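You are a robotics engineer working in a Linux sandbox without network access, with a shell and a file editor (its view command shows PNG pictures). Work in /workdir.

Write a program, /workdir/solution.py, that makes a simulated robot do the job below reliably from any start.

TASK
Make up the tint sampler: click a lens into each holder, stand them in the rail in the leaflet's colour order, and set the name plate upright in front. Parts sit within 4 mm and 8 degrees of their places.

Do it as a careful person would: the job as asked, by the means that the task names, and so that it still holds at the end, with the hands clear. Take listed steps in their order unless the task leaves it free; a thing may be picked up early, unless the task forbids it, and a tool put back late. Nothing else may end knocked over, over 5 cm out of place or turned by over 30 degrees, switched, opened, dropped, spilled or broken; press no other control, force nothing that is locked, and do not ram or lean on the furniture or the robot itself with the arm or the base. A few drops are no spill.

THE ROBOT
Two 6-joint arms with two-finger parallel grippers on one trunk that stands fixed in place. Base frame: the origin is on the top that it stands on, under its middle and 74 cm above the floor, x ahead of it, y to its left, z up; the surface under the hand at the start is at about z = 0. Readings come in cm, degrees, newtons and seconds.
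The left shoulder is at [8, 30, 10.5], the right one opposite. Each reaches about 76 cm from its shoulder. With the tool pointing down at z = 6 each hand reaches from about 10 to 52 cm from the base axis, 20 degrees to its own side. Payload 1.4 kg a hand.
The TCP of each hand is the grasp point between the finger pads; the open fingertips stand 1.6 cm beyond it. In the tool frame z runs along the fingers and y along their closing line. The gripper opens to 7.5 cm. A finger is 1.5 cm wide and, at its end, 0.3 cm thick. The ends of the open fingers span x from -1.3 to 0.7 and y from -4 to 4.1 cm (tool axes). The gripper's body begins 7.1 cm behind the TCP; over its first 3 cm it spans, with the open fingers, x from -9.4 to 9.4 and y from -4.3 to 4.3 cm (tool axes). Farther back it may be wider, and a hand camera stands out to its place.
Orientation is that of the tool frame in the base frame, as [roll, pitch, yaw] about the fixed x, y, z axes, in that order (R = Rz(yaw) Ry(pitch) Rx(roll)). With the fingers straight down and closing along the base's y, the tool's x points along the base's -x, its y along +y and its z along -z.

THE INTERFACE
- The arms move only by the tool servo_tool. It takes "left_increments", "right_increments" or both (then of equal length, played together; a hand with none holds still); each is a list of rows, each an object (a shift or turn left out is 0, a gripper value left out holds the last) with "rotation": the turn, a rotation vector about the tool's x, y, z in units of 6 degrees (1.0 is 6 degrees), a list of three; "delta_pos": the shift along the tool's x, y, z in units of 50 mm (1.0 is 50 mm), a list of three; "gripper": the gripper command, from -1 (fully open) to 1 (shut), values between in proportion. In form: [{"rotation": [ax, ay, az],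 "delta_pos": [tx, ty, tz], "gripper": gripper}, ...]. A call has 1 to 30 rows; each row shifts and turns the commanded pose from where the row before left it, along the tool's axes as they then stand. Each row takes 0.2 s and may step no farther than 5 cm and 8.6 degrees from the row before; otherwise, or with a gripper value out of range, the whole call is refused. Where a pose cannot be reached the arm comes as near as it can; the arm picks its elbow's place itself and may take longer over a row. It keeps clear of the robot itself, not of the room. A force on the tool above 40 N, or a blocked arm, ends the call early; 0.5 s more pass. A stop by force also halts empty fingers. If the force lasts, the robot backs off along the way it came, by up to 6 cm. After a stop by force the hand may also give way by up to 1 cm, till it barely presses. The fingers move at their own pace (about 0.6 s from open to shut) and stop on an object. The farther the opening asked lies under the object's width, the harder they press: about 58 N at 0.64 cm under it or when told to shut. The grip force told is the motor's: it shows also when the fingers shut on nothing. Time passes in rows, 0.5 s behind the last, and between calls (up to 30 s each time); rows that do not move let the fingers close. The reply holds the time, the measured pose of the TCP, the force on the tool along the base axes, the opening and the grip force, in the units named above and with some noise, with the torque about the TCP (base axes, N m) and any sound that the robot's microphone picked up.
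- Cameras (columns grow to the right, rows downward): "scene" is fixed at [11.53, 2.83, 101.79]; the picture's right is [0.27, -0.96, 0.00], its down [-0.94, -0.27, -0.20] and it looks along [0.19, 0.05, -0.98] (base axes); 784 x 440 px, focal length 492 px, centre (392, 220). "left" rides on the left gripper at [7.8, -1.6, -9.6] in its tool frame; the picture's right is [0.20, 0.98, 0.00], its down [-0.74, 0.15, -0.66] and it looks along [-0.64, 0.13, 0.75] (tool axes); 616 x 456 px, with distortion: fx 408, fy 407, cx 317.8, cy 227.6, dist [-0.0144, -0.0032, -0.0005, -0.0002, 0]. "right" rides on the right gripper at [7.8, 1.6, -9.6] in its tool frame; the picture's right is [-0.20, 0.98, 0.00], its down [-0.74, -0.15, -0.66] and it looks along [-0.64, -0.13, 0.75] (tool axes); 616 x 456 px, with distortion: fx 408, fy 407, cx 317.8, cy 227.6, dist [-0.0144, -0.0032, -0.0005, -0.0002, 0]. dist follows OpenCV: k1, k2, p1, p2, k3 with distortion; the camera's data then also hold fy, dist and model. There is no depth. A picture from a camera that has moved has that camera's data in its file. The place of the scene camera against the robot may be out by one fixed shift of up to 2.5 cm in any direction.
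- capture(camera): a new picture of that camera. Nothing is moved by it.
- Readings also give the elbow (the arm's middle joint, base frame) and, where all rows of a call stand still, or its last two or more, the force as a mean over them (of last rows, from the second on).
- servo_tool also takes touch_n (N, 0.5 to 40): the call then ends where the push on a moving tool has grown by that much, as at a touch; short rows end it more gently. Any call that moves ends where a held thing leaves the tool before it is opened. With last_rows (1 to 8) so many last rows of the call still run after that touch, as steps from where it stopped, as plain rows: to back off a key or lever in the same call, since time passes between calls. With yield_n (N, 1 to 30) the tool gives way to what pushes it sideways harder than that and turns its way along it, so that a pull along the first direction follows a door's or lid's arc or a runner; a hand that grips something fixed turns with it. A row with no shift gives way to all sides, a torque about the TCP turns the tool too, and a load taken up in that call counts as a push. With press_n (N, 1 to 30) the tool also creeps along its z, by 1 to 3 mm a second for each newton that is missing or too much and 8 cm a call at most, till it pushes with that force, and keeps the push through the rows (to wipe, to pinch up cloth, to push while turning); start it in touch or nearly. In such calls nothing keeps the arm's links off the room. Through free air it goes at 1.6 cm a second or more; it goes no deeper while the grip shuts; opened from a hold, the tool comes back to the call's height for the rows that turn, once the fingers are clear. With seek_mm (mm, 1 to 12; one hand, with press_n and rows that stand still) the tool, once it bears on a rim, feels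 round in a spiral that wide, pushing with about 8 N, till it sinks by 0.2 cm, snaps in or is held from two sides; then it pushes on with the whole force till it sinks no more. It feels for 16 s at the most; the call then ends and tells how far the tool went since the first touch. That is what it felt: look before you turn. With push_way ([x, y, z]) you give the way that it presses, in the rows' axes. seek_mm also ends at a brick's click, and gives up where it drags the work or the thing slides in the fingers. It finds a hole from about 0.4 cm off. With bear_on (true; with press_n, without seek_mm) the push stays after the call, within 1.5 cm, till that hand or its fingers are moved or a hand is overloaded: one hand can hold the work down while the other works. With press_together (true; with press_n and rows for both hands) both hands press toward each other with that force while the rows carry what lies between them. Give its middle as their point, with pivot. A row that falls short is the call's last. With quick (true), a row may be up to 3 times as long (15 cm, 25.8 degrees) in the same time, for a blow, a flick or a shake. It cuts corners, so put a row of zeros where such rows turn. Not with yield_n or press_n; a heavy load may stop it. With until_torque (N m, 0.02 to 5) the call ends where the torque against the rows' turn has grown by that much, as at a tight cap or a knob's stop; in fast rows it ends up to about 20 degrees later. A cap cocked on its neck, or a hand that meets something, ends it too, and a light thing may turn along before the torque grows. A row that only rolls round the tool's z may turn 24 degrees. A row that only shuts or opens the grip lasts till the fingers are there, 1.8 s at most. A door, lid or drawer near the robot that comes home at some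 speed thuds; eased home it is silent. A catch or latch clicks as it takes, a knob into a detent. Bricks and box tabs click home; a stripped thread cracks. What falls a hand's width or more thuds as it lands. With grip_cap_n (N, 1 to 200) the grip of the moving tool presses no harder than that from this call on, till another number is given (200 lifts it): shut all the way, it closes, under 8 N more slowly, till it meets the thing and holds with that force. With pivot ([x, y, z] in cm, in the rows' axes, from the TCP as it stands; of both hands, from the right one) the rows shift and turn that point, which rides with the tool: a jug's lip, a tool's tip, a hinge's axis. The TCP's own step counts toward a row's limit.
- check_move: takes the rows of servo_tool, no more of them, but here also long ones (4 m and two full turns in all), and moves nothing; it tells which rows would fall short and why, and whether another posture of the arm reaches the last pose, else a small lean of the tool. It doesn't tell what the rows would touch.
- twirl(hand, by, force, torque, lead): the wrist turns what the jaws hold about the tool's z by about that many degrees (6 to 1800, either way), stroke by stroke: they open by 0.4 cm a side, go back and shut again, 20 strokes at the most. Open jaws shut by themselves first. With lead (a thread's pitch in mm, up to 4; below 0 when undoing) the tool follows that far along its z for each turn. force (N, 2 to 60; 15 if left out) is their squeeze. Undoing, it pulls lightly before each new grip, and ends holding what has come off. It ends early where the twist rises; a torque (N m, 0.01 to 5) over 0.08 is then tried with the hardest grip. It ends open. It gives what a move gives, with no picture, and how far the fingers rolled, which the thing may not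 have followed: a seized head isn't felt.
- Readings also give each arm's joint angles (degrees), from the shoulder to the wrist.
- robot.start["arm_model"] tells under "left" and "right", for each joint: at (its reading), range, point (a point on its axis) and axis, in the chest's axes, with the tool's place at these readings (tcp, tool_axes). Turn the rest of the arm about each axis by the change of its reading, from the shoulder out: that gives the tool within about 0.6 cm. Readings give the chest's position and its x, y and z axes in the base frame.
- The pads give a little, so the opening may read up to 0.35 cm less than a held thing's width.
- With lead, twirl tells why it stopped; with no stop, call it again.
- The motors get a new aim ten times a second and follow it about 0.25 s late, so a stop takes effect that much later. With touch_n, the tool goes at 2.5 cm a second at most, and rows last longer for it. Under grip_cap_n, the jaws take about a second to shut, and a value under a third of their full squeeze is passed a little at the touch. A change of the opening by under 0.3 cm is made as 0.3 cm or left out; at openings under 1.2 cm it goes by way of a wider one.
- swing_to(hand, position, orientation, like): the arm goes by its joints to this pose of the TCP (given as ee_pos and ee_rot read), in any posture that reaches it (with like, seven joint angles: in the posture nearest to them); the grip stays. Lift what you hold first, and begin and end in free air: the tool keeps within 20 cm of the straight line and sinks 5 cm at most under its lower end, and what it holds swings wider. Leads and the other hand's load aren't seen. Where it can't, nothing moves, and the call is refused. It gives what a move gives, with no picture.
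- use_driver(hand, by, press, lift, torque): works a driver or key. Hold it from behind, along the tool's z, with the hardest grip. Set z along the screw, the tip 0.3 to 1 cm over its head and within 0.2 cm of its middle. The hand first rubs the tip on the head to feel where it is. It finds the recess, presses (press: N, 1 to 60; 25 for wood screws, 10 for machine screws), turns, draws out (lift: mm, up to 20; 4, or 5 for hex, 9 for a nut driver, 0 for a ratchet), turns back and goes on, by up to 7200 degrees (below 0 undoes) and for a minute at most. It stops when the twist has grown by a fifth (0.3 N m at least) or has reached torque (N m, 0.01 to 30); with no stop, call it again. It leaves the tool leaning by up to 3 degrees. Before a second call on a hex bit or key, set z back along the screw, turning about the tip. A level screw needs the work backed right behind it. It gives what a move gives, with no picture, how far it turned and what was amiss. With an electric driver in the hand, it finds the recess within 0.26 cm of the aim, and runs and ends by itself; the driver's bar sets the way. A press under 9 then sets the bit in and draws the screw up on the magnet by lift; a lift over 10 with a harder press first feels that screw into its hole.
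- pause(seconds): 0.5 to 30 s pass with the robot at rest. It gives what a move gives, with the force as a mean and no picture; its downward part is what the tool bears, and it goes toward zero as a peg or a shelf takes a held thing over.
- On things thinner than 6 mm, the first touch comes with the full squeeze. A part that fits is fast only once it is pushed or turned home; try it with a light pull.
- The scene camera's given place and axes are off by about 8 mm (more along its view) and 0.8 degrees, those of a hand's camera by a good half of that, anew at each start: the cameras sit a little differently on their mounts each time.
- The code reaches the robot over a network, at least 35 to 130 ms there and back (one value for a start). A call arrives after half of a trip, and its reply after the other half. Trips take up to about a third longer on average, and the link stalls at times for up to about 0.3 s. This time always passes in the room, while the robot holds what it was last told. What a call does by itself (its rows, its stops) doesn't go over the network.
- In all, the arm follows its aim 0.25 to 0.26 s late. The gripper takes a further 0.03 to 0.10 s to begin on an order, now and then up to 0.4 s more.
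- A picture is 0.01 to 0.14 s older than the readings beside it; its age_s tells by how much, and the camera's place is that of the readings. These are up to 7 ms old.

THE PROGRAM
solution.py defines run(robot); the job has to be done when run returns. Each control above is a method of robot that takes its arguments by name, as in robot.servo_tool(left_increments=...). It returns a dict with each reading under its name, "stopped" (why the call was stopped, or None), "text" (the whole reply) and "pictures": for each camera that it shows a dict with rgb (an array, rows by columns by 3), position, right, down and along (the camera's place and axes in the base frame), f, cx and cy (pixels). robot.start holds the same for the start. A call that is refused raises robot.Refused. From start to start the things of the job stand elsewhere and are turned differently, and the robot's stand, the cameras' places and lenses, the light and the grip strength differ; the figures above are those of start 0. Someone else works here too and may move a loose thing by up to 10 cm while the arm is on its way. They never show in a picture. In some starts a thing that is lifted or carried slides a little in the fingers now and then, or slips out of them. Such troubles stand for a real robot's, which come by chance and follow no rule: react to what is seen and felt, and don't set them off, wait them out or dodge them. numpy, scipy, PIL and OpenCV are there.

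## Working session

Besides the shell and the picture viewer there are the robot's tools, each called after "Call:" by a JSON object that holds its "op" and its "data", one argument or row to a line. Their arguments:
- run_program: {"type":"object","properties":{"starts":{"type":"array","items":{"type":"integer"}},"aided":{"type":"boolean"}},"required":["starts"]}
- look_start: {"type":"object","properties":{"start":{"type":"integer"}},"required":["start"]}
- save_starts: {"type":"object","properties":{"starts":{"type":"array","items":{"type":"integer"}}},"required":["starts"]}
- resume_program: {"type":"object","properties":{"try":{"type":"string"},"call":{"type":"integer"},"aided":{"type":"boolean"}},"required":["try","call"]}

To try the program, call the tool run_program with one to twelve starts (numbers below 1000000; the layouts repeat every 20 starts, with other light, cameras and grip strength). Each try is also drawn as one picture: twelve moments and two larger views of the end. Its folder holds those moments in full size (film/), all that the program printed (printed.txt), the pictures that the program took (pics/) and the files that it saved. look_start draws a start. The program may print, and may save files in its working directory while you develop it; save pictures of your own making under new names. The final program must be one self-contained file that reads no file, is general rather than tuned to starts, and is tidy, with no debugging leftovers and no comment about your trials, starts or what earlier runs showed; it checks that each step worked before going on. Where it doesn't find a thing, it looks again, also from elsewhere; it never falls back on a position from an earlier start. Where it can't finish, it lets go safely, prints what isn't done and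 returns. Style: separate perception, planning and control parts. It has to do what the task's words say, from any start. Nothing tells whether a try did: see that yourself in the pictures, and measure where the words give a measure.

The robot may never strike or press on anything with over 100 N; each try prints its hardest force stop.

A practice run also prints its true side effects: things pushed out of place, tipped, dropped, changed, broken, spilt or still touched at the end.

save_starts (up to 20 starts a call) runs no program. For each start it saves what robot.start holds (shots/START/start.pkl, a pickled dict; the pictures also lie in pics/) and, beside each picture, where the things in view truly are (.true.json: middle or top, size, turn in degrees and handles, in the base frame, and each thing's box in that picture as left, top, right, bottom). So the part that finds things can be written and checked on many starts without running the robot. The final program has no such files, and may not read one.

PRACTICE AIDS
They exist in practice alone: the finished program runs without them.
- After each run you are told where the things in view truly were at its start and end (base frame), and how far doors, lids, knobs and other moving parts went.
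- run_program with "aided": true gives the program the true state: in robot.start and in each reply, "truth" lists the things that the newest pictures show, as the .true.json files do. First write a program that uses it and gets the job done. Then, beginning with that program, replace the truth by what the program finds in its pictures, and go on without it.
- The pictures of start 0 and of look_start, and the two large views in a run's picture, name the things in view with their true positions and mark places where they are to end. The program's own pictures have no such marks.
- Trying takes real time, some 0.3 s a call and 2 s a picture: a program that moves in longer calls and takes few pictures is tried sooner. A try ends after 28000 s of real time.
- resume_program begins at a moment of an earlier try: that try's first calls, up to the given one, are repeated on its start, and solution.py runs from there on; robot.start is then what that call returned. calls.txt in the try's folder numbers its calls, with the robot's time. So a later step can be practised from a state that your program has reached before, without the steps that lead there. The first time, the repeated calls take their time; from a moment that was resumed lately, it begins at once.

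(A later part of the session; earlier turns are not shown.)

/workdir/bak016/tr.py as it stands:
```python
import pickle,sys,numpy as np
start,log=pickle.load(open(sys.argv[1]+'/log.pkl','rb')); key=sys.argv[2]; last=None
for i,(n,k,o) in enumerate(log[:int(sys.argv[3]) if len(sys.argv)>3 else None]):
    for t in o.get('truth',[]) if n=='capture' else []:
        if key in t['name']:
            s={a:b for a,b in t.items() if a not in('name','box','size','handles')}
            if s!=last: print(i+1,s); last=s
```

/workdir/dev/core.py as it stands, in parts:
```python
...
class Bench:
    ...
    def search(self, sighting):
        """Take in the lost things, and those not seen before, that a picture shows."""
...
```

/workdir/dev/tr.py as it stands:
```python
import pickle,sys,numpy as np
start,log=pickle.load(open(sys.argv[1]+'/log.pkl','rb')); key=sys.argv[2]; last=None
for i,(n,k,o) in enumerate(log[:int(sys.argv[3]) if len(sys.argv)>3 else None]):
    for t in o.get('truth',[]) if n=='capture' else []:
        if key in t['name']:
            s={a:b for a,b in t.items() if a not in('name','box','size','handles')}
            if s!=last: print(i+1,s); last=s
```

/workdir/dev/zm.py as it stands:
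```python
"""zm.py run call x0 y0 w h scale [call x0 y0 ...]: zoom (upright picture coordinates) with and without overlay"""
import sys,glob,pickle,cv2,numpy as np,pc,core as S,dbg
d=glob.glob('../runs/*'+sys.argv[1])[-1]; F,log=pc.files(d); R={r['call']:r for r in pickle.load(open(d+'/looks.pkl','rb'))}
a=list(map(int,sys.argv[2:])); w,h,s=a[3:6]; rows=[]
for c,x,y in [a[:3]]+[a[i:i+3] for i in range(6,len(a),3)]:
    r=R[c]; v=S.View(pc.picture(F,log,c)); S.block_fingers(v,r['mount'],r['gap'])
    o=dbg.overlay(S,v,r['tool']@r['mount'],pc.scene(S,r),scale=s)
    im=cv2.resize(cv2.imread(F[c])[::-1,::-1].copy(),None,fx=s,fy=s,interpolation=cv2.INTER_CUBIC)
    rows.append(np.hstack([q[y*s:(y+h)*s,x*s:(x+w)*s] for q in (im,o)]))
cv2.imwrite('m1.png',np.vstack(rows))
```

Call:
{"op": "run_program", "data": {
  "starts": [200,201,202,203,204,205,206,207,208,209,210,211],
  "aided": true
}}

```text
start 200: the program ran to its end; ended at 1416 s after 884 calls; force stops 0; side effects: none; picture: runs/017_start200/film.png
truly, at the start (base frame, cm): black lens holder middle [28.7, 32.1, 1.3], turned -87.0 degrees; black lens holder middle [28.7, 24.0, 1.3], turned -94.0 degrees; black lens holder middle [28.7, 15.3, 1.3], turned -88.0 degrees; black lens holder middle [28.7, 7.0, 1.3], turned -90.0 degrees; black lens holder middle [28.7, -1.3, 1.3], turned -93.0 degrees; black lens holder middle [28.7, -10.0, 1.3], turned -86.0 degrees; black lens holder middle [28.7, -18.1, 1.3], turned -92.0 degrees; cream name plate middle [28.5, -27.5, 2.6], turned 0.0 degrees; yellow lens middle [46.0, 41.5, 2.3], turned -90.0 degrees; orange lens middle [46.0, -20.0, 2.3], turned -90.0 degrees; pink lens middle [38.5, 34.0, 2.3], turned -90.0 degrees; purple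 lens middle [38.5, -27.5, 2.3], turned -90.0 degrees; blue lens middle [46.0, 34.0, 2.3], turned -90.0 degrees; green lens middle [38.5, -20.0, 2.3], turned -90.0 degrees; grey lens middle [38.5, 41.5, 2.3], turned -90.0 degrees; oak sample stand middle [43.5, 7.0, 3.5], turned -90.0 degrees
truly, at the end (base frame, cm): black lens holder middle [46.5, 24.4, 7.4], turned -90.0 degrees; black lens holder middle [46.5, 1.2, 7.4], turned -90.0 degrees; black lens holder middle [46.5, 12.8, 7.4], turned -90.0 degrees; black lens holder middle [46.6, -10.4, 7.4], turned -90.0 degrees; black lens holder middle [46.5, 18.6, 7.4], turned -90.0 degrees; black lens holder middle [46.6, -4.6, 7.4], turned -90.0 degrees; black lens holder middle [46.5, 7.0, 7.4], turned -90.0 degrees; cream name plate middle [39.5, 5.4, 4.8], turned 90.0 degrees; yellow lens middle [48.3, 24.4, 9.5], turned -99.0 degrees; orange lens middle [48.3, 18.6, 9.5], turned -61.0 degrees; pink lens middle [48.3, 12.8, 9.5], turned -121.0 degrees; purple lens middle [48.3, 7.0, 9.5], turned -74.0 degrees; blue lens middle [48.3, 1.2, 9.5], turned -100.0 degrees; green lens middle [48.3, -4.6, 9.5], turned -77.0 degrees; grey lens middle [48.3, -10.4, 9.5], turned -144.0 degrees; lens sample board middle [36.0, 7.0, 1.1], turned -90.0 degrees
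[477] Trouble: the holder does not go into its slot.
[601] Trouble: the name plate does not go into its slot.
[628] Trouble: the name plate does not go into its slot.
[649] Trouble: the name plate does not go into its slot.
[732] Trouble: the name plate is not where it was.
[764] Trouble: the name plate is not where it was.
[884] Not done: 1 name plate is not in its place.

start 201: the program ran to its end; ended at 1059 s after 676 calls; force stops 0; side effects: none; picture: runs/017_start201/film.png
truly, at the start (base frame, cm): black lens holder middle [28.7, 22.1, 1.3], turned -87.0 degrees; black lens holder middle [28.7, 14.0, 1.3], turned -94.0 degrees; black lens holder middle [28.7, 5.3, 1.3], turned -88.0 degrees; black lens holder middle [28.7, -3.0, 1.3], turned -90.0 degrees; black lens holder middle [28.7, -11.3, 1.3], turned -93.0 degrees; black lens holder middle [28.7, -20.0, 1.3], turned -86.0 degrees; black lens holder middle [28.7, -28.1, 1.3], turned -92.0 degrees; cream name plate middle [28.5, -37.5, 2.6], turned 0.0 degrees; yellow lens middle [46.0, 31.5, 2.3], turned -90.0 degrees; orange lens middle [46.0, -30.0, 2.3], turned -90.0 degrees; pink lens middle [38.5, 24.0, 2.3], turned -90.0 degrees; purple lens middle [38.5, -37.5, 2.3], turned -90.0 degrees; blue lens middle [46.0, 24.0, 2.3], turned -90.0 degrees; green lens middle [38.5, -30.0, 2.3], turned -90.0 degrees; grey lens middle [38.5, 31.5, 2.3], turned -90.0 degrees; oak sample stand middle [43.5, -3.0, 3.5], turned -90.0 degrees
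truly, at the end (base frame, cm): black lens holder middle [46.5, 2.8, 7.4], turned -90.0 degrees; black lens holder middle [46.5, 14.4, 7.4], turned -90.0 degrees; black lens holder middle [46.5, -20.4, 7.4], turned -90.0 degrees; black lens holder middle [46.5, -8.8, 7.4], turned -90.0 degrees; black lens holder middle [46.5, 8.6, 7.4], turned -90.0 degrees; black lens holder middle [46.5, -3.0, 7.4], turned -90.0 degrees; black lens holder middle [46.5, -14.6, 7.4], turned -90.0 degrees; cream name plate middle [39.5, -3.7, 4.7], turned 90.0 degrees; yellow lens middle [48.3, 14.4, 9.5], turned -116.0 degrees; orange lens middle [48.3, 8.6, 9.5], turned -59.0 degrees; pink lens middle [48.3, 2.8, 9.5], turned -97.0 degrees; purple lens middle [48.3, -3.0, 9.5], turned -66.0 degrees; blue lens middle [48.3, -8.8, 9.5], turned -127.0 degrees; green lens middle [48.3, -14.6, 9.5], turned -86.0 degrees; grey lens middle [48.3, -20.4, 9.5], turned -132.0 degrees; lens sample board middle [36.0, -3.0, 1.1], turned -90.0 degrees
[338] Trouble: the left arm stopped: stopped in row 6 (left hand): the held thing left the tool; the commanded pose is now the measured one.
[575] Trouble: the holder does not go into its slot.
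[664] Trouble: the name plate has been moved.
[676] The tint sampler is made up.

start 202: the program ran to its end; ended at 963 s after 626 calls; force stops 0; side effects: none; picture: runs/017_start202/film.png
truly, at the start (base frame, cm): black lens holder middle [28.7, 22.1, 1.3], turned -87.0 degrees; black lens holder middle [28.7, 14.0, 1.3], turned -94.0 degrees; black lens holder middle [28.7, 5.3, 1.3], turned -88.0 degrees; black lens holder middle [28.7, -3.0, 1.3], turned -90.0 degrees; black lens holder middle [28.7, -11.3, 1.3], turned -93.0 degrees; black lens holder middle [28.7, -20.0, 1.3], turned -86.0 degrees; black lens holder middle [28.7, -28.1, 1.3], turned -92.0 degrees; cream name plate middle [28.5, -37.5, 2.6], turned 0.0 degrees; yellow lens middle [46.0, 31.5, 2.3], turned -90.0 degrees; orange lens middle [46.0, -30.0, 2.3], turned -90.0 degrees; pink lens middle [38.5, 24.0, 2.3], turned -90.0 degrees; purple lens middle [38.5, -37.5, 2.3], turned -90.0 degrees; blue lens middle [46.0, 24.0, 2.3], turned -90.0 degrees; green lens middle [38.5, -30.0, 2.3], turned -90.0 degrees; grey lens middle [38.5, 31.5, 2.3], turned -90.0 degrees; oak sample stand middle [43.5, -3.0, 3.5], turned -90.0 degrees
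truly, at the end (base frame, cm): black lens holder middle [46.5, 14.4, 7.4], turned -90.0 degrees; black lens holder middle [46.5, 2.8, 7.4], turned -90.0 degrees; black lens holder middle [46.5, -20.4, 7.4], turned -90.0 degrees; black lens holder middle [46.5, -8.8, 7.4], turned -90.0 degrees; black lens holder middle [46.5, 8.7, 7.4], turned -90.0 degrees; black lens holder middle [46.5, -3.0, 7.4], turned -90.0 degrees; black lens holder middle [46.5, -14.6, 7.4], turned -90.0 degrees; cream name plate middle [39.4, -3.0, 4.2], turned 90.0 degrees; yellow lens middle [48.2, 14.4, 9.5], turned -129.0 degrees; orange lens middle [48.2, 8.7, 9.5], turned -59.0 degrees; pink lens middle [48.2, 2.8, 9.5], turned -102.0 degrees; purple lens middle [48.2, -3.0, 9.5], turned -67.0 degrees; blue lens middle [48.2, -8.8, 9.5], turned -125.0 degrees; green lens middle [48.2, -14.6, 9.5], turned -86.0 degrees; grey lens middle [48.2, -20.4, 9.5], turned -132.0 degrees; lens sample board middle [36.0, -3.0, 1.1], turned -90.0 degrees
[451] Trouble: the holder does not go into its slot.
[550] Trouble: the holder does not go into its slot.
[589] Trouble: the name plate has slid in the fingers.
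[593] Trouble: the name plate has slid in the fingers.
[626] The tint sampler is made up.

start 203: the program ran to its end; ended at 1651 s after 895 calls; force stops 0; side effects: none; picture: runs/017_start203/film.png
truly, at the start (base frame, cm): black lens holder middle [23.7, 27.1, 1.3], turned -87.0 degrees; black lens holder middle [23.7, 19.0, 1.3], turned -94.0 degrees; black lens holder middle [23.7, 10.3, 1.3], turned -88.0 degrees; black lens holder middle [23.7, 2.0, 1.3], turned -90.0 degrees; black lens holder middle [23.7, -6.3, 1.3], turned -93.0 degrees; black lens holder middle [23.7, -15.0, 1.3], turned -86.0 degrees; black lens holder middle [23.7, -23.1, 1.3], turned -92.0 degrees; cream name plate middle [23.5, -32.5, 2.6], turned 0.0 degrees; yellow lens middle [41.0, 36.5, 2.3], turned -90.0 degrees; orange lens middle [41.0, -25.0, 2.3], turned -90.0 degrees; pink lens middle [33.5, 29.0, 2.3], turned -90.0 degrees; purple lens middle [33.5, -32.5, 2.3], turned -90.0 degrees; blue lens middle [41.0, 29.0, 2.3], turned -90.0 degrees; green lens middle [33.5, -25.0, 2.3], turned -90.0 degrees; grey lens middle [33.5, 36.5, 2.3], turned -90.0 degrees; tint sampler leaflet middle [58.6, 11.5, 13.3], turned -93.0 degrees
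truly, at the end (base frame, cm): black lens holder middle [23.8, 27.0, 1.3], turned -87.0 degrees; black lens holder middle [23.8, 18.9, 1.3], turned -94.0 degrees; black lens holder middle [23.8, 10.2, 1.3], turned -88.0 degrees; black lens holder middle [23.8, 1.9, 1.3], turned -90.0 degrees; black lens holder middle [23.8, -6.4, 1.3], turned -93.0 degrees; black lens holder middle [24.5, -24.3, 1.3], turned -92.0 degrees; cream name plate middle [23.6, -32.6, 2.6], turned 0.0 degrees; yellow lens middle [41.0, 36.4, 2.3], turned -90.0 degrees; orange lens middle [41.1, -25.1, 2.3], turned -90.0 degrees; pink lens middle [26.4, 18.7, 1.7], turned -116.0 degrees; purple lens middle [33.6, -32.6, 2.3], turned -90.0 degrees; blue lens middle [41.0, 28.9, 2.3], turned -90.0 degrees; green lens middle [27.2, -24.4, 1.6], turned -76.0 degrees; grey lens middle [33.5, 36.4, 2.3], turned -90.0 degrees; lens sample board middle [31.0, 1.9, 1.1], turned -90.0 degrees; oak sample stand middle [38.5, 1.9, 3.5], turned -90.0 degrees
[73] Trouble: the lens is not in its holder.
[95] Trouble: the left arm has no clear way to [-19.   29.   12.9].
[142] Trouble: the lens is not to be found.
[165] Trouble: the left arm has no clear way to [-19.   29.   12.9].
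[212] Trouble: the lens is not to be found.
[235] Trouble: the left arm has no clear way to [-19.   29.   12.9].
[895] Not done: 7 lenses are not clicked in; 7 holders are not in the rail; 1 name plate is not in its place.

start 204: the program ran to its end; ended at 830 s after 532 calls; force stops 0; side effects: none; picture: runs/017_start204/film.png
truly, at the start (base frame, cm): black lens holder middle [28.7, 27.1, 1.3], turned -87.0 degrees; black lens holder middle [28.7, 19.0, 1.3], turned -94.0 degrees; black lens holder middle [28.7, 10.3, 1.3], turned -88.0 degrees; black lens holder middle [28.7, -6.3, 1.3], turned -93.0 degrees; black lens holder middle [28.7, -15.0, 1.3], turned -86.0 degrees; black lens holder middle [28.7, -23.1, 1.3], turned -92.0 degrees; cream name plate middle [28.5, -32.5, 2.6], turned 0.0 degrees; yellow lens middle [46.0, 36.5, 2.3], turned -90.0 degrees; orange lens middle [46.0, -25.0, 2.3], turned -90.0 degrees; pink lens middle [38.5, 29.0, 2.3], turned -90.0 degrees; purple lens middle [38.5, -32.5, 2.3], turned -90.0 degrees; blue lens middle [46.0, 29.0, 2.3], turned -90.0 degrees; green lens middle [38.5, -25.0, 2.3], turned -90.0 degrees; grey lens middle [38.5, 36.5, 2.3], turned -90.0 degrees; oak sample stand middle [43.5, 2.0, 3.5], turned -90.0 degrees; lens sample board middle [36.0, 2.0, 1.1], turned -90.0 degrees
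truly, at the end (base frame, cm): black lens holder middle [46.5, 19.4, 7.4], turned -90.0 degrees; black lens holder middle [46.5, -3.8, 7.4], turned -90.0 degrees; black lens holder middle [46.5, 7.8, 7.4], turned -90.0 degrees; black lens holder middle [46.5, -15.4, 7.4], turned -90.0 degrees; black lens holder middle [46.5, 13.6, 7.4], turned -90.0 degrees; black lens holder middle [46.5, -9.6, 7.4], turned -90.0 degrees; black lens holder middle [46.5, 2.0, 7.4], turned -90.0 degrees; cream name plate middle [39.5, 1.9, 4.2], turned 90.0 degrees; yellow lens middle [48.3, 19.4, 9.5], turned -131.0 degrees; orange lens middle [48.3, 13.6, 9.5], turned -60.0 degrees; pink lens middle [48.3, 7.8, 9.5], turned -121.0 degrees; purple lens middle [48.3, 2.0, 9.5], turned -75.0 degrees; blue lens middle [48.3, -3.8, 9.5], turned -105.0 degrees; green lens middle [48.3, -9.6, 9.5], turned -77.0 degrees; grey lens middle [48.3, -15.4, 9.5], turned -144.0 degrees; brown divider middle [36.5, -40.2, -18.7], turned 0.0 degrees
[493] Trouble: the name plate has slid in the fingers.
[532] The tint sampler is made up.

start 205: the program ran to its end; ended at 1216 s after 788 calls; force stops 0; side effects: none; picture: runs/017_start205/film.png
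truly, at the start (base frame, cm): black lens holder middle [23.7, 12.1, 1.3], turned -87.0 degrees; black lens holder middle [23.7, 4.0, 1.3], turned -94.0 degrees; black lens holder middle [25.2, -4.3, 1.3], turned 91.0 degrees; black lens holder middle [23.9, -13.0, 1.3], turned 86.0 degrees; black lens holder middle [23.7, -21.3, 1.3], turned -93.0 degrees; black lens holder middle [23.7, -30.0, 1.3], turned -86.0 degrees; black lens holder middle [23.7, -38.1, 1.3], turned -92.0 degrees; cream name plate middle [23.5, -47.5, 2.6], turned 0.0 degrees; yellow lens middle [41.0, 21.5, 2.3], turned -90.0 degrees; orange lens middle [41.0, -40.0, 2.3], turned -90.0 degrees; pink lens middle [33.5, 14.0, 2.3], turned -90.0 degrees; purple lens middle [33.5, -47.5, 2.3], turned -90.0 degrees; blue lens middle [41.0, 14.0, 2.3], turned -90.0 degrees; green lens middle [33.5, -40.0, 2.3], turned -90.0 degrees; grey lens middle [33.5, 21.5, 2.3], turned -90.0 degrees; oak sample stand middle [38.5, -13.0, 3.5], turned -90.0 degrees
truly, at the end (base frame, cm): black lens holder middle [41.5, 4.4, 7.4], turned -90.0 degrees; black lens holder middle [41.5, -18.8, 7.4], turned -90.0 degrees; black lens holder middle [41.5, -7.2, 7.4], turned -90.0 degrees; black lens holder middle [41.5, -30.4, 7.4], turned -90.0 degrees; black lens holder middle [41.5, -24.6, 7.4], turned -90.0 degrees; black lens holder middle [41.5, -1.4, 7.4], turned -90.0 degrees; black lens holder middle [41.5, -13.0, 7.4], turned -90.0 degrees; cream name plate middle [23.5, -47.5, 2.6], turned 0.0 degrees; yellow lens middle [43.3, 4.4, 9.5], turned -115.0 degrees; orange lens middle [43.3, -1.4, 9.5], turned -83.0 degrees; pink lens middle [43.3, -7.1, 9.5], turned 63.0 degrees; purple lens middle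 [43.3, -13.0, 9.5], turned -82.0 degrees; blue lens middle [43.2, -18.8, 9.5], turned -108.0 degrees; green lens middle [43.2, -24.6, 9.5], turned -56.0 degrees; grey lens middle [43.2, -30.4, 9.5], turned 49.0 degrees; lens sample board middle [31.0, -13.0, 1.1], turned -90.0 degrees
[541] Trouble: the holder does not go into its slot.
[558] Trouble: the holder does not go into its slot.
[742] Trouble: the right arm has no clear way to [-22.1 -26.    7.3].
[744] Trouble: the right arm has no clear way to [-22.1 -26.    7.3].
[746] Trouble: the right arm has no clear way to [-22.1 -26.    7.3].
[748] Trouble: the right arm has no clear way to [-22.1 -26.    7.3].
[788] Not done: 1 name plate is not in its place.

start 206: the program ran to its end; ended at 1043 s after 676 calls; force stops 0; side effects: none; picture: runs/017_start206/film.png
truly, at the start (base frame, cm): black lens holder middle [23.7, 27.1, 1.3], turned -87.0 degrees; black lens holder middle [23.7, 19.0, 1.3], turned -94.0 degrees; black lens holder middle [23.7, 10.3, 1.3], turned -88.0 degrees; black lens holder middle [23.7, 2.0, 1.3], turned -90.0 degrees; black lens holder middle [23.7, -6.3, 1.3], turned -93.0 degrees; black lens holder middle [25.2, -24.7, 1.3], turned -117.0 degrees; cream name plate middle [23.5, -32.5, 2.6], turned 0.0 degrees; yellow lens middle [41.0, 36.5, 2.3], turned -90.0 degrees; orange lens middle [41.0, -25.0, 2.3], turned -90.0 degrees; pink lens middle [33.5, 29.0, 2.3], turned -90.0 degrees; purple lens middle [33.5, -32.5, 2.3], turned -90.0 degrees; blue lens middle [41.0, 29.0, 2.3], turned -90.0 degrees; green lens middle [33.5, -25.0, 2.3], turned -90.0 degrees; grey lens middle [33.5, 36.5, 2.3], turned -90.0 degrees; oak sample stand middle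 [38.5, 2.0, 3.5], turned -90.0 degrees; tint sampler leaflet middle [58.0, 6.5, 13.3], turned -90.0 degrees
truly, at the end (base frame, cm): black lens holder middle [41.5, -3.8, 7.4], turned -90.0 degrees; black lens holder middle [41.5, 19.4, 7.4], turned -90.0 degrees; black lens holder middle [41.5, 7.8, 7.4], turned -90.0 degrees; black lens holder middle [41.5, -15.4, 7.4], turned -90.0 degrees; black lens holder middle [41.5, 2.0, 7.4], turned -90.0 degrees; black lens holder middle [41.5, -9.6, 7.4], turned -90.0 degrees; black lens holder middle [41.5, 13.6, 7.4], turned -90.0 degrees; cream name plate middle [34.5, 2.1, 4.2], turned 90.0 degrees; yellow lens middle [43.2, 19.4, 9.5], turned -120.0 degrees; orange lens middle [43.2, 13.6, 9.5], turned -68.0 degrees; pink lens middle [43.2, 7.8, 9.5], turned -125.0 degrees; purple lens middle [43.2, 2.0, 9.5], turned -42.0 degrees; blue lens middle [43.2, -3.8, 9.5], turned -98.0 degrees; green lens middle [43.2, -9.6, 9.5], turned -74.0 degrees; grey lens middle [43.2, -15.4, 9.5], turned -152.0 degrees; lens sample board middle [31.0, 2.0, 1.1], turned -90.0 degrees
[551] Trouble: the holder does not go into its slot.
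[625] Trouble: the name plate does not go into its slot.
[640] Trouble: the name plate does not go into its slot.
[652] Trouble: the name plate does not go into its slot.
[676] The tint sampler is made up.

start 207: the program ran to its end; ended at 1101 s after 750 calls; force stops 0; side effects: none; picture: runs/017_start207/film.png
truly, at the start (base frame, cm): black lens holder middle [23.7, 32.1, 1.3], turned -87.0 degrees; black lens holder middle [23.7, 24.0, 1.3], turned -94.0 degrees; black lens holder middle [23.7, 15.3, 1.3], turned -88.0 degrees; black lens holder middle [23.7, 7.0, 1.3], turned -90.0 degrees; black lens holder middle [23.7, -1.3, 1.3], turned -93.0 degrees; black lens holder middle [23.7, -10.0, 1.3], turned -86.0 degrees; black lens holder middle [23.7, -18.1, 1.3], turned -92.0 degrees; cream name plate middle [23.5, -27.5, 2.6], turned 0.0 degrees; yellow lens middle [41.0, 41.5, 2.3], turned -90.0 degrees; orange lens middle [41.0, -20.0, 2.3], turned -90.0 degrees; pink lens middle [33.5, 34.0, 2.3], turned -90.0 degrees; purple lens middle [33.5, -27.5, 2.3], turned -90.0 degrees; blue lens middle [41.0, 34.0, 2.3], turned -90.0 degrees; green lens middle [33.5, -20.0, 2.3], turned -90.0 degrees; grey lens middle [33.5, 41.5, 2.3], turned -90.0 degrees; oak sample stand middle [38.5, 7.0, 3.5], turned -90.0 degrees
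truly, at the end (base frame, cm): black lens holder middle [41.5, 1.2, 7.4], turned -90.0 degrees; black lens holder middle [41.5, 12.8, 7.4], turned -90.0 degrees; black lens holder middle [41.5, 24.4, 7.4], turned -90.0 degrees; black lens holder middle [41.5, -10.4, 7.4], turned -90.0 degrees; black lens holder middle [41.5, 18.6, 7.4], turned -90.0 degrees; black lens holder middle [41.5, 7.0, 7.4], turned -90.0 degrees; black lens holder middle [41.5, -4.6, 7.4], turned -90.0 degrees; cream name plate middle [34.5, 6.3, 4.7], turned 90.0 degrees; yellow lens middle [43.2, 24.4, 9.5], turned -137.0 degrees; orange lens middle [43.2, 18.6, 9.5], turned -57.0 degrees; pink lens middle [43.2, 12.8, 9.5], turned -106.0 degrees; purple lens middle [43.2, 7.0, 9.5], turned -62.0 degrees; blue lens middle [43.2, 1.2, 9.5], turned -92.0 degrees; green lens middle [43.2, -4.6, 9.5], turned -81.0 degrees; grey lens middle [43.2, -10.4, 9.5], turned -156.0 degrees; lens sample board middle [31.0, 7.0, 1.1], turned -90.0 degrees
[663] Trouble: the right arm does not come to rest in its place.
[681] Trouble: something holds the right arm off its place.
[728] Trouble: the left arm has no clear way to [ 5.7 -1.7  7.1].
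[730] Trouble: the left arm has no clear way to [ 5.7 -1.7  7.1].
[732] Trouble: the left arm has no clear way to [ 5.7 -1.7  7.1].
[734] Trouble: the left arm has no clear way to [ 5.7 -1.7  7.1].
[750] Not done: 1 name plate is not in its place.

start 208: the program ran to its end; ended at 1165 s after 761 calls; force stops 0; side effects: none; picture: runs/017_start208/film.png
truly, at the start (base frame, cm): black lens holder middle [28.7, 27.1, 1.3], turned -87.0 degrees; black lens holder middle [28.7, 19.0, 1.3], turned -94.0 degrees; black lens holder middle [28.7, 10.3, 1.3], turned -88.0 degrees; black lens holder middle [28.7, 2.0, 1.3], turned -90.0 degrees; black lens holder middle [28.7, -6.3, 1.3], turned -93.0 degrees; black lens holder middle [28.7, -23.1, 1.3], turned -92.0 degrees; cream name plate middle [28.5, -32.5, 2.6], turned 0.0 degrees; yellow lens middle [46.0, 36.5, 2.3], turned -90.0 degrees; orange lens middle [46.0, -25.0, 2.3], turned -90.0 degrees; pink lens middle [38.5, 29.0, 2.3], turned -90.0 degrees; purple lens middle [38.5, -32.5, 2.3], turned -90.0 degrees; blue lens middle [46.0, 29.0, 2.3], turned -90.0 degrees; green lens middle [38.5, -25.0, 2.3], turned -90.0 degrees; grey lens middle [38.5, 36.5, 2.3], turned -90.0 degrees; oak sample stand middle [43.5, 2.0, 3.5], turned -90.0 degrees; lens sample board middle [36.0, 2.0, 1.1], turned -90.0 degrees
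truly, at the end (base frame, cm): black lens holder middle [46.5, 7.8, 7.4], turned -90.0 degrees; black lens holder middle [46.5, 19.4, 7.4], turned -90.0 degrees; black lens holder middle [46.5, -3.8, 7.4], turned -90.0 degrees; black lens holder middle [46.5, -15.5, 7.4], turned -90.0 degrees; black lens holder middle [46.5, 13.5, 7.4], turned -90.0 degrees; black lens holder middle [46.5, 2.0, 7.4], turned -90.0 degrees; black lens holder middle [46.5, -9.7, 7.4], turned -90.0 degrees; cream name plate middle [28.2, -26.0, 2.6], turned 0.0 degrees; yellow lens middle [48.2, 19.4, 9.5], turned -114.0 degrees; orange lens middle [48.2, 13.5, 9.5], turned -61.0 degrees; pink lens middle [48.2, 7.8, 9.5], turned -96.0 degrees; purple lens middle [48.2, 2.0, 9.5], turned 118.0 degrees; blue lens middle [48.2, -3.8, 9.5], turned -122.0 degrees; green lens middle [48.2, -9.7, 9.5], turned -84.0 degrees; grey lens middle [48.2, -15.5, 9.5], turned -144.0 degrees; lens sample board middle [36.0, 2.0, 1.1], turned -90.0 degrees
[333] Trouble: the right camera does not show what was expected.
[553] Trouble: the name plate does not go into its slot.
[574] Trouble: the name plate does not go into its slot.
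[589] Trouble: the name plate does not go into its slot.
[619] Trouble: the name plate does not go into its slot.
[640] Trouble: the name plate does not go into its slot.
[761] Not done: 1 name plate is not in its place.

start 209: the program ran to its end; ended at 1193 s after 796 calls; force stops 0; side effects: none; picture: runs/017_start209/film.png
truly, at the start (base frame, cm): black lens holder middle [23.7, -4.7, 1.3], turned -88.0 degrees; black lens holder middle [23.7, -13.0, 1.3], turned -90.0 degrees; black lens holder middle [23.8, -20.4, 1.3], turned 82.0 degrees; black lens holder middle [23.7, -30.0, 1.3], turned -86.0 degrees; black lens holder middle [23.7, -38.1, 1.3], turned -92.0 degrees; cream name plate middle [23.5, -47.5, 2.6], turned 0.0 degrees; yellow lens middle [41.0, 21.5, 2.3], turned -90.0 degrees; orange lens middle [41.0, -40.0, 2.3], turned -90.0 degrees; purple lens middle [33.5, -47.5, 2.3], turned -90.0 degrees; blue lens middle [41.0, 14.0, 2.3], turned -90.0 degrees; green lens middle [33.5, -40.0, 2.3], turned -90.0 degrees; oak sample stand middle [38.5, -13.0, 3.5], turned -90.0 degrees; lens sample board middle [31.0, -13.0, 1.1], turned -90.0 degrees; tint sampler leaflet middle [60.6, -16.9, 13.3], turned -93.0 degrees; stock box board middle [33.5, -15.0, -20.6], turned -90.0 degrees; brown divider middle [31.5, -48.2, -18.7], turned 0.0 degrees
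truly, at the end (base frame, cm): black lens holder middle [41.5, -7.3, 7.4], turned -90.0 degrees; black lens holder middle [41.5, 4.4, 7.4], turned -90.0 degrees; black lens holder middle [41.5, -30.4, 7.4], turned -90.0 degrees; black lens holder middle [41.5, -18.8, 7.4], turned -90.0 degrees; black lens holder middle [41.5, -1.4, 7.4], turned -90.0 degrees; black lens holder middle [41.5, -13.0, 7.4], turned -90.0 degrees; black lens holder middle [41.5, -24.7, 7.4], turned -90.0 degrees; cream name plate middle [34.5, -11.9, 4.7], turned 90.0 degrees; yellow lens middle [43.2, 4.4, 9.5], turned -119.0 degrees; orange lens middle [43.2, -1.4, 9.5], turned 179.0 degrees; pink lens middle [43.2, -7.3, 9.5], turned -101.0 degrees; purple lens middle [43.2, -13.0, 9.5], turned -65.0 degrees; blue lens middle [43.2, -18.8, 9.5], turned -122.0 degrees; green lens middle [43.2, -24.7, 9.5], turned -89.0 degrees; grey lens middle [43.2, -30.4, 9.5], turned -128.0 degrees; lens sample board middle [31.0, -13.0, 1.1], turned -90.0 degrees
[419] Trouble: the holder does not go into its slot.
[499] Trouble: the right arm does not come to rest in its place.
[569] Trouble: something holds the right arm off its place.
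[711] Trouble: the right arm does not come to rest in its place.
[720] Trouble: something holds the right arm off its place.
[742] Trouble: the name plate is not seen to be home.
[796] Not done: 1 name plate is not in its place.

start 210: the program ran to its end; ended at 991 s after 626 calls; force stops 0; side effects: none; picture: runs/017_start210/film.png
truly, at the start (base frame, cm): black lens holder middle [28.7, 24.0, 1.3], turned 75.0 degrees; black lens holder middle [28.7, 14.0, 1.3], turned -94.0 degrees; black lens holder middle [28.7, -3.0, 1.3], turned -90.0 degrees; black lens holder middle [28.7, -11.3, 1.3], turned -93.0 degrees; black lens holder middle [28.7, -20.0, 1.3], turned -86.0 degrees; black lens holder middle [28.7, -28.1, 1.3], turned -92.0 degrees; cream name plate middle [28.5, -37.5, 2.6], turned 0.0 degrees; yellow lens middle [46.0, 31.5, 2.3], turned -90.0 degrees; orange lens middle [46.0, -30.0, 2.3], turned -90.0 degrees; pink lens middle [38.5, 24.0, 2.3], turned -90.0 degrees; purple lens middle [38.5, -37.5, 2.3], turned -90.0 degrees; blue lens middle [46.0, 24.0, 2.3], turned -90.0 degrees; green lens middle [38.5, -30.0, 2.3], turned -90.0 degrees; grey lens middle [38.5, 31.5, 2.3], turned -90.0 degrees; oak sample stand middle [43.5, -3.0, 3.5], turned -90.0 degrees; lens sample board middle [36.0, -3.0, 1.1], turned -90.0 degrees
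truly, at the end (base frame, cm): black lens holder middle [46.6, -20.3, 7.4], turned -89.0 degrees; black lens holder middle [46.5, 14.4, 7.4], turned -90.0 degrees; black lens holder middle [46.5, 2.8, 7.4], turned -90.0 degrees; black lens holder middle [46.6, -8.8, 7.4], turned -90.0 degrees; black lens holder middle [46.6, -14.6, 7.4], turned -90.0 degrees; black lens holder middle [46.6, -3.0, 7.4], turned -90.0 degrees; black lens holder middle [46.5, 8.6, 7.4], turned -90.0 degrees; cream name plate middle [39.6, -2.9, 4.2], turned 90.0 degrees; yellow lens middle [48.3, 14.4, 9.5], turned -114.0 degrees; orange lens middle [48.3, 8.6, 9.5], turned -86.0 degrees; pink lens middle [48.3, 2.8, 9.5], turned -119.0 degrees; purple lens middle [48.3, -3.0, 9.5], turned -67.0 degrees; blue lens middle [48.3, -8.8, 9.5], turned -126.0 degrees; green lens middle [48.3, -14.6, 9.5], turned -59.0 degrees; grey lens middle [48.3, -20.3, 9.5], turned 87.0 degrees; lens sample board middle [36.0, -3.0, 1.1], turned -90.0 degrees
[399] Trouble: the holder does not go into its slot.
[578] Trouble: the name plate has slid in the fingers.
[593] Trouble: the name plate does not go into its slot.
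[626] The tint sampler is made up.

start 211: the program ran to its end; ended at 1145 s after 751 calls; force stops 0; side effects: none; picture: runs/017_start211/film.png
truly, at the start (base frame, cm): black lens holder middle [23.7, 22.1, 1.3], turned -87.0 degrees; black lens holder middle [23.7, 14.0, 1.3], turned -94.0 degrees; black lens holder middle [23.7, 5.3, 1.3], turned -88.0 degrees; black lens holder middle [23.7, -11.3, 1.3], turned -93.0 degrees; black lens holder middle [23.7, -20.0, 1.3], turned -86.0 degrees; black lens holder middle [23.7, -28.1, 1.3], turned -92.0 degrees; cream name plate middle [23.5, -37.5, 2.6], turned 0.0 degrees; yellow lens middle [41.0, 31.5, 2.3], turned -90.0 degrees; orange lens middle [41.0, -30.0, 2.3], turned -90.0 degrees; purple lens middle [33.5, -37.5, 2.3], turned -90.0 degrees; blue lens middle [41.0, 24.0, 2.3], turned -90.0 degrees; green lens middle [33.5, -30.0, 2.3], turned -90.0 degrees; grey lens middle [33.5, 31.5, 2.3], turned -90.0 degrees; oak sample stand middle [38.5, -3.0, 3.5], turned -90.0 degrees; lens sample board middle [31.0, -3.0, 1.1], turned -90.0 degrees; tint sampler leaflet middle [60.3, 4.6, 13.3], turned -91.0 degrees
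truly, at the end (base frame, cm): black lens holder middle [41.5, 2.8, 7.4], turned -90.0 degrees; black lens holder middle [41.5, 14.4, 7.4], turned -90.0 degrees; black lens holder middle [41.5, -8.8, 7.4], turned -90.0 degrees; black lens holder middle [41.5, -20.4, 7.4], turned -90.0 degrees; black lens holder middle [41.5, -14.6, 7.4], turned -90.0 degrees; black lens holder middle [41.5, -3.0, 7.4], turned -90.0 degrees; black lens holder middle [41.5, 8.6, 7.4], turned -90.0 degrees; cream name plate middle [34.5, -3.0, 4.2], turned 90.0 degrees; yellow lens middle [43.2, 14.4, 9.5], turned -121.0 degrees; orange lens middle [43.2, 8.6, 9.5], turned -85.0 degrees; pink lens middle [43.2, 2.8, 9.5], turned -99.0 degrees; purple lens middle [43.2, -3.0, 9.5], turned -62.0 degrees; blue lens middle [43.2, -8.8, 9.5], turned -125.0 degrees; green lens middle [43.2, -14.6, 9.5], turned -54.0 degrees; grey lens middle [43.2, -20.4, 9.5], turned -143.0 degrees; lens sample board middle [31.0, -3.0, 1.1], turned -90.0 degrees
[273] Trouble: the holder has slid in the fingers.
[584] Trouble: the holder does not go into its slot.
[613] Trouble: the holder does not go into its slot.
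[636] Trouble: the holder does not go into its slot.
[651] Trouble: the holder does not go into its slot.
[669] Trouble: the holder does not go into its slot.
[751] The tint sampler is made up.
```

```bash
cd /workdir/dev; cat > lg.sh <<'E'
#!/bin/bash
# lg.sh run from to : part of the log
d=$(ls -d ../runs/*$1 | tail -1); awk -F'[][]' -v a=$2 -v b=$3 '$2>=a && $2<=b' $d/log.txt | grep -v "${4:-  placed holder}" | sed 's/  */ /g; s/\[ /[/g; s/ \]/]/g' | cut -c1-${W:-170}
E
chmod +x lg.sh; ./lg.sh 017_start201 630 676 | head -60
```

```text
[631] slot search name plateNone@[-4.01 0.02 2.54]/91 True [-0. 0.1 0.04 3.23 1.62 0.76] 0.25 173
[631] look left [-0.02 -0.03 -0.02 0.09 -0.04 -0.05] stand [0.09 0.02] -0.01 0.84 190 LOST name plateNone@[-4.01 0.02 2.54]/91
[631] placed name plateNone@[-4.01 0.02 2.54]/91 [-0. 0.1 0.04 3.23 1.62 0.76] 0.25 173
[633] slot search name plateNone@[-4. 0.02 2.54]/91 True [-0. 0.1 0.04 3.23 1.62 0.76] 0.25 173
[633] look left [0. 0.04 0.02 -0.09 -0. -0.05] stand [0.1 0.01] -0.05 0.71 322 LOST name plateNone@[-4. 0.02 2.54]/91
[633] placed name plateNone@[-4. 0.02 2.54]/91 [-0. 0.1 0.04 3.23 1.62 0.76] 0.25 173
[633] final holder6@[5.31 -17.39 9.02]/0 [0.01 0. -0.1 -0.01 1.34 0.14] False
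[633] final holder0@[5.33 17.45 9.03]/-0 [0.01 0.04 -0.09 0. 1.38 0.01] False
[633] final holder4@[5.33 -5.81 9.02]/-0 [0.02 -0.02 -0.11 -0.01 1.5 -0.21] False
[633] final holder1@[5.33 11.65 9.03]/0 [0.01 0.04 -0.09 -0. 1.47 0.1] False
[633] final holder3@[5.38 0.02 9.01]/0 [0.04 0.01 -0.15 -0. 1.07 0.06] False
[633] final holder5@[5.29 -11.62 9.02]/-1 [-0. -0.03 -0.08 -0.01 1.56 -0.44] False
[633] final name plateNone@[-4. 0.02 2.54]/91 [-0. 0.1 0.04 3.23 1.62 0.76] True
[633] final holder2@[5.33 5.78 9.03]/0 [0.02 -0.03 -0.1 0. 1.56 0.11] False
[633] stand [0.1 0.01 0.]/-0
[633] FIND_AGAIN name plateNone@[-4. 0.02 2.54]/91
[635] slot search name plateNone@[-4. 0.01 2.54]/91 True [-0. 0.1 0.04 3.23 1.62 0.76] 0.25 173
[635] look left [0.03 -0.03 0. 0.01 0.07 0.08] stand [0.11 0.01] -0.06 0.86 367 LOST name plateNone@[-4. 0.01 2.54]/91
[635] placed name plateNone@[-4. 0.01 2.54]/91 [-0. 0.1 0.04 3.23 1.62 0.76] 0.25 173
[637] slot search name plateNone@[-4. 0.03 2.54]/91 True [-0. 0.1 0.04 3.23 1.62 0.76] 0.25 173
[637] look left [0. -0.03 -0. 0.01 0. 0.04] stand [0.1 0.03] -0.1 0.83 396 LOST name plateNone@[-4. 0.03 2.54]/91
[637] placed name plateNone@[-4. 0.03 2.54]/91 [-0. 0.1 0.04 3.23 1.62 0.76] 0.25 173
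[639] slot search name plateNone@[-4.01 0.02 2.54]/91 True [-0. 0.1 0.04 3.23 1.62 0.76] 0.25 173
[639] look left [0.02 -0. 0.01 -0.04 0.05 0.08] stand [0.09 0.02] -0.07 0.86 424 LOST name plateNone@[-4.01 0.02 2.54]/91
[639] placed name plateNone@[-4.01 0.02 2.54]/91 [-0. 0.1 0.04 3.23 1.62 0.76] 0.25 173
[639] INSPECT
[641] slot search name plateNone@[-4.03 0.03 2.54]/91 True [-0. 0.1 0.04 3.23 1.62 0.76] 0.25 173
[641] look left [-0.01 -0.02 -0.03 0.08 -0.01 -0.04] stand [0.08 0.03] -0.03 0.89 161 LOST name plateNone@[-4.03 0.03 2.54]/91
[641] placed name plateNone@[-4.03 0.03 2.54]/91 [-0. 0.1 0.04 3.23 1.62 0.76] 0.25 173
[643] slot search name plateNone@[-4.01 0.02 2.54]/91 True [-0. 0.1 0.04 3.23 1.62 0.76] 0.25 173
[643] look left [-0. 0.02 0. -0.04 -0.01 -0.04] stand [0.09 0.02] -0.06 0.74 317 LOST name plateNone@[-4.01 0.02 2.54]/91
[643] placed name plateNone@[-4.01 0.02 2.54]/91 [-0. 0.1 0.04 3.23 1.62 0.76] 0.25 173
[643] PARK left
[646] slot search name plateNone@[-4. 0.01 2.54]/91 True [-0. 0.1 0.04 3.23 1.62 0.76] 0.25 173
[646] look right [0.03 0.01 -0.01 -0.04 0.06 0.02] stand [0.1 0.] -0.06 0.74 170 LOST name plateNone@[-4. 0.01 2.54]/91
[646] placed name plateNone@[-4. 0.01 2.54]/91 [-0. 0.1 0.04 3.23 1.62 0.76] 0.25 173
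[648] slot search name plateNone@[-3.98 0.01 2.54]/91 True [-0. 0.1 0.04 3.23 1.62 0.76] 0.25 173
[648] look right [0.01 -0.01 -0.01 0.02 0.02 -0.01] stand [0.12 0.] -0.07 0.68 304 LOST name plateNone@[-3.98 0.01 2.54]/91
[648] placed name plateNone@[-3.98 0.01 2.54]/91 [-0. 0.1 0.04 3.23 1.62 0.76] 0.25 173
[648] final holder6@[5.35 -17.4 9.02]/0 [0.03 0. -0.12 -0.01 1.5 0.38] False
[648] final holder0@[5.34 17.43 9.03]/0 [0. 0.03 -0.08 0. 1.56 0.12] False
[648] final holder4@[5.36 -5.81 9.02]/-0 [0.03 -0.01 -0.12 -0.01 1.33 -0.14] False
[648] final holder1@[5.34 11.66 9.03]/0 [0. 0.06 -0.09 0. 1.48 0.4] False
[648] final holder3@[5.37 0.03 9.01]/0 [0.02 0.04 -0.12 -0. 1.44 0.22] False
[648] final holder5@[5.3 -11.62 9.03]/-1 [-0. -0.02 -0.08 -0.01 1.74 -0.36] False
[648] final name plateNone@[-3.98 0.01 2.54]/91 [-0. 0.1 0.04 3.23 1.62 0.76] True
[648] final holder2@[5.36 5.78 9.02]/0 [0.02 -0.02 -0.11 0.01 1.77 0.36] False
[648] stand [0.12 0. 0.]/-0
[648] PARK right
[651] slot search name plateNone@[-3.91 -0.01 2.54]/91 True [-0. 0.1 0.04 3.23 1.62 0.76] 0.25 173
[651] look left [-0.04 0.02 0.03 0.02 -0.06 -0.08] stand [0.19 -0.01] -0.02 0.67 233 LOST name plateNone@[-3.91 -0.01 2.54]/91
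[651] placed name plateNone@[-3.91 -0.01 2.54]/91 [-0. 0.1 0.04 3.23 1.62 0.76] 0.25 173
[653] slot search name plateNone@[-3.95 -0.01 2.54]/91 True [-0. 0.1 0.04 3.23 1.62 0.76] 0.25 173
[653] look left [0.02 -0. -0.02 -0.02 0.02 0.01] stand [0.16 -0.01] -0.02 0.76 251 LOST name plateNone@[-3.95 -0.01 2.54]/91
[653] placed name plateNone@[-3.95 -0.01 2.54]/91 [-0. 0.1 0.04 3.23 1.62 0.76] 0.25 173
[655] slot search name plateNone@[-3.94 0. 2.54]/91 True [-0. 0.1 0.04 3.23 1.62 0.76] 0.25 173
[655] look left [-0.03 0.01 0. -0.03 -0.07 0.02] stand [0.16 0.] 0.02 0.89 141 LOST name plateNone@[-3.94 0. 2.54]/91
[655] placed name plateNone@[-3.94 0. 2.54]/91 [-0. 0.1 0.04 3.23 1.62 0.76] 0.25 173
[657] slot search name plateNone@[-3.92 0.02 2.54]/91 True [-0. 0.1 0.04 3.23 1.62 0.76] 0.25 173
[657] look left [-0.04 -0. 0.05 0.01 0.01 -0.] stand [0.18 0.02] 0.01 0.92 251 LOST name plateNone@[-3.92 0.02 2.54]/91
```

```bash
cd /workdir/dev && cat > pl.sh <<'E'
#!/bin/bash
# pl.sh run n : the plate's part of the log
d=$(ls -d ../runs/*$1 | tail -1); sed -n '/PICK_UP name/,$p' $d/log.txt | grep -v "placed\|final\|RECOVER\|settled\|slot search.*True\|LOST" | sed 's/  */ /g; s/\[ /[/g; s/ \]/]/g; s/name plateNone/P/; s/ stand \[.*//; s/look \(left\|right\) \[[^]]*\]/look/; s/ F \[.*//' | grep -v 'look$' | cut -c1-${W:-130} | head -${2:-20}
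E
chmod +x pl.sh; ./pl.sh 017_start201 17; python3 tr.py ../runs/017_start201 "name plate" | cut -c1-120; echo; ./pl.sh 017_start208 16;  python3 tr.py ../runs/017_start208 "name plate" 556| cut -c1-120
```

```text
[596] PICK_UP P@[-14.16 -34.46 0.9]/0 move(right 0.5 pitch 10)
[599] confirmed P@[-14.17 -34.48 0.9]/-0 0.79 142 
[603] confirmed P@[-14.19 -34.47 0.9]/0 0.68 169 
[606] INSERT right [-3.94 0.03 2.5]/90
[608] look load [0.01 -0.01 0. 0.17 0.05 0.25] 0.78 0.22
[609] foot [-0.03 -0.08 1.24] err [0.06 -0.08 0.26 0.03 0.39 -0.05]
[613] look load [-0.05 -0.01 -0.14 0.35 -1.17 0.34] 0.88 0.22
[616] look load [-0. 0. -0. 0.01 -0.01 0.01] 0.86 0.22
[617] foot [0.01 0. 0.73] err [-0.06 0.02 -0.32 0.26 -0.04 -0.12]
[618] foot [-0.04 -0.02 0.7] err [-0.06 -0.01 -0.7 0.2 -0.03 -0.]
[619] press 4 force [-1.17 -0.45 5.61] off [-0.03 -0.03 -0.04] 
[620] press 7 force [-1.33 -0.23 8.18] off [-0.02 -0.13 -0.19] 
[620] short 0.76
[622] let go P@[-4.01 -0.1 3.02]/90 [-0.13 0.02 0.52 -0.21 0.44 0.09]
[624] slot search P@[-4.1 -0.02 2.54]/91 False [-0. 0.1 0.04 3.23 1.62 0.76] 0.98 126
[624] INSPECT
[628] PARK right
3 {'centre': [28.5, -37.5, 2.6], 'yaw': 0.0, 'tilt': 0, 'foot_top_z': [0.9, 4.3]}
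608 {'centre': [39.5, -3.4, 7.3], 'yaw': 90.0, 'tilt': 0, 'foot_top_z': [5.6, 9.0]}
613 {'centre': [39.5, -3.8, 5.5], 'yaw': 90.0, 'tilt': 0, 'foot_top_z': [3.7, 7.2]}
616 {'centre': [39.5, -3.6, 5.6], 'yaw': 90.0, 'tilt': 1, 'foot_top_z': [3.8, 7.3]}
624 {'centre': [39.5, -3.7, 4.7], 'yaw': 90.0, 'tilt': 5, 'foot_top_z': [2.5, 6.9]}

[523] PICK_UP P@[-13.52 -34.53 0.9]/-0 move(right 0.6 pitch 10)
[523] PARK left
[526] confirmed P@[-13.52 -34.44 0.9]/-0 0.63 140 
[529] confirmed P@[-13.54 -34.46 0.9]/-0 0.66 161 
[532] INSERT right [-3.91 -0.04 2.5]/90
[534] look load [0. -0.02 0. 0.19 0.03 0.27] 0.89 0.21
[535] foot [0.01 0.22 1.14] err [0.04 0.21 0.35 -0.19 0.28 -0.01]
[544] look load [0. -0. -0. -0. -0. 0.02] 0.9 0.21
[548] look load [0. -0. -0. -0.01 -0.01 0.] 0.9 0.21
[549] foot [0.09 -0.08 1.14] err [-0.18 -0.05 -0.72 0.61 -0.63 -0.14]
[550] foot [-0.01 -0.1 0.93] err [-0.14 -0.04 -0.91 0.97 -0.23 -0.25]
[551] press 4 force [-2.79 -1.99 5.27] off [0.07 -0. -0.04] 
[552] press 7 force [-1.01 -0.31 8.01] off [0.01 0.02 -0.1] 
[552] short 1.1
[553] foot [0.16 0.08 1.47] err [-0.18 0.09 -0.14 0.03 -0.18 -0.25]
[553] PRINT Trouble: the name plate does not go into its slot.
3 {'centre': [28.5, -32.5, 2.6], 'yaw': 0.0, 'tilt': 0, 'foot_top_z': [0.9, 4.3]}
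534 {'centre': [39.1, 0.7, 7.4], 'yaw': 91.0, 'tilt': 0, 'foot_top_z': [5.7, 9.1]}
544 {'centre': [39.6, 0.6, 5.4], 'yaw': 90.0, 'tilt': 0, 'foot_top_z': [3.7, 7.1]}
548 {'centre': [39.5, 0.7, 5.4], 'yaw': 90.0, 'tilt': 0, 'foot_top_z': [3.7, 7.1]}
```

```bash
cd /workdir/dev && export OMP_NUM_THREADS=1 OPENBLAS_NUM_THREADS=1; grep -H "ADMIT name" ../runs/01[67]*/log.txt | sed 's/.*start//; s/.log.txt:/ /'; python3 pc.py 017_start208 -o $(grep "ADMIT name" ../runs/017_start208/log.txt | cut -d] -f1 | tr -d '[') 526 534 544
```

```text
122 [16] ADMIT name plateNone@[-14.88 -34.54   0.9 ]/0
123 [16] ADMIT name plateNone@[-15.43 -34.46   0.9 ]/-0
125 [16] ADMIT name plateNone@[-14.81 -34.5    0.9 ]/0
126 [68] ADMIT name plateNone@[-13.87 -34.44   0.9 ]/0
200 [16] ADMIT name plateNone@[-13.98 -34.44   0.9 ]/-0
201 [16] ADMIT name plateNone@[-14.02 -34.48   0.9 ]/-0
202 [16] ADMIT name plateNone@[-16.07 -34.52   0.9 ]/0
203 [18] ADMIT name plateNone@[-14.1  -34.45   0.9 ]/-0
204 [16] ADMIT name plateNone@[-16.18 -34.46   0.9 ]/-0
205 [57] ADMIT name plateNone@[ 7.06 17.46  0.9 ]/-90
206 [16] ADMIT name plateNone@[-15.27 -34.45   0.9 ]/-0
207 [16] ADMIT name plateNone@[-13.99 -34.46   0.9 ]/-0
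208 [16] ADMIT name plateNone@[-13.59 -34.48   0.9 ]/-0
209 [16] ADMIT name plateNone@[-15.97 -34.51   0.9 ]/0
210 [16] ADMIT name plateNone@[-16.1  -34.52   0.9 ]/0
211 [16] ADMIT name plateNone@[-14.84 -34.49   0.9 ]/-0
```

View /workdir/dev/m1.png

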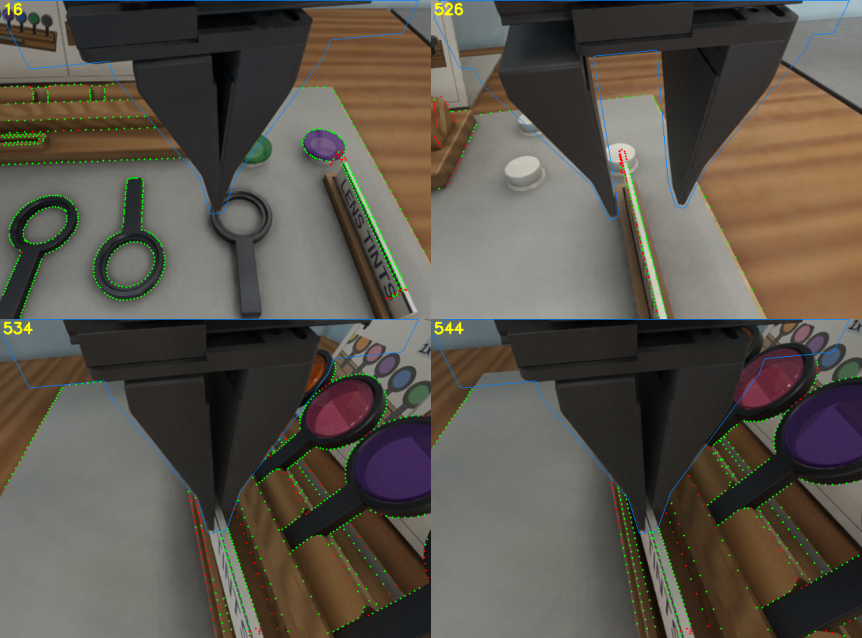

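```bash
cd /workdir/dev && export OMP_NUM_THREADS=1 OPENBLAS_NUM_THREADS=1; ./pl.sh 017_start204 8;  ./pl.sh 017_start202 12 | grep look; ./pl.sh 017_start210 12 | grep look; python3 zm.py 017_start204 493 230 256 200 200 3
```

```text
[473] PICK_UP P@[-16.05 -34.49 0.9]/-0 move(right 1.6 pitch 20)
[473] PARK left
[476] confirmed P@[-16.04 -34.47 0.9]/-0 0.91 64 
[483] confirmed P@[-16.08 -34.49 0.9]/0 0.6 164 
[486] confirmed P@[-16.15 -34.51 0.9]/0 0.59 164 
[488] confirmed P@[-16.21 -34.48 0.9]/0 0.61 165 
[491] INSERT right [-3.87 -0.02 2.5]/90
[493] look load [1.63 -0.01 -0.29 0.25 0.42 0.47] 0.93 0.21
[589] look load [0.8 -0.01 -0.02 0.39 -0.18 0.31] 0.7 0.2
[593] look load [0.8 -0.01 -0.16 0.17 0.62 0.1] 0.98 0.2
[575] look load [0. 0. 0. 0. 0. 0.] 0.5 0.2
[578] look load [1.39 -0. 0.01 0.35 -1. 0.19] 0.76 0.2
[583] look load [-0. 0. -0. -0.02 -0. 0.01] 0.73 0.2
```

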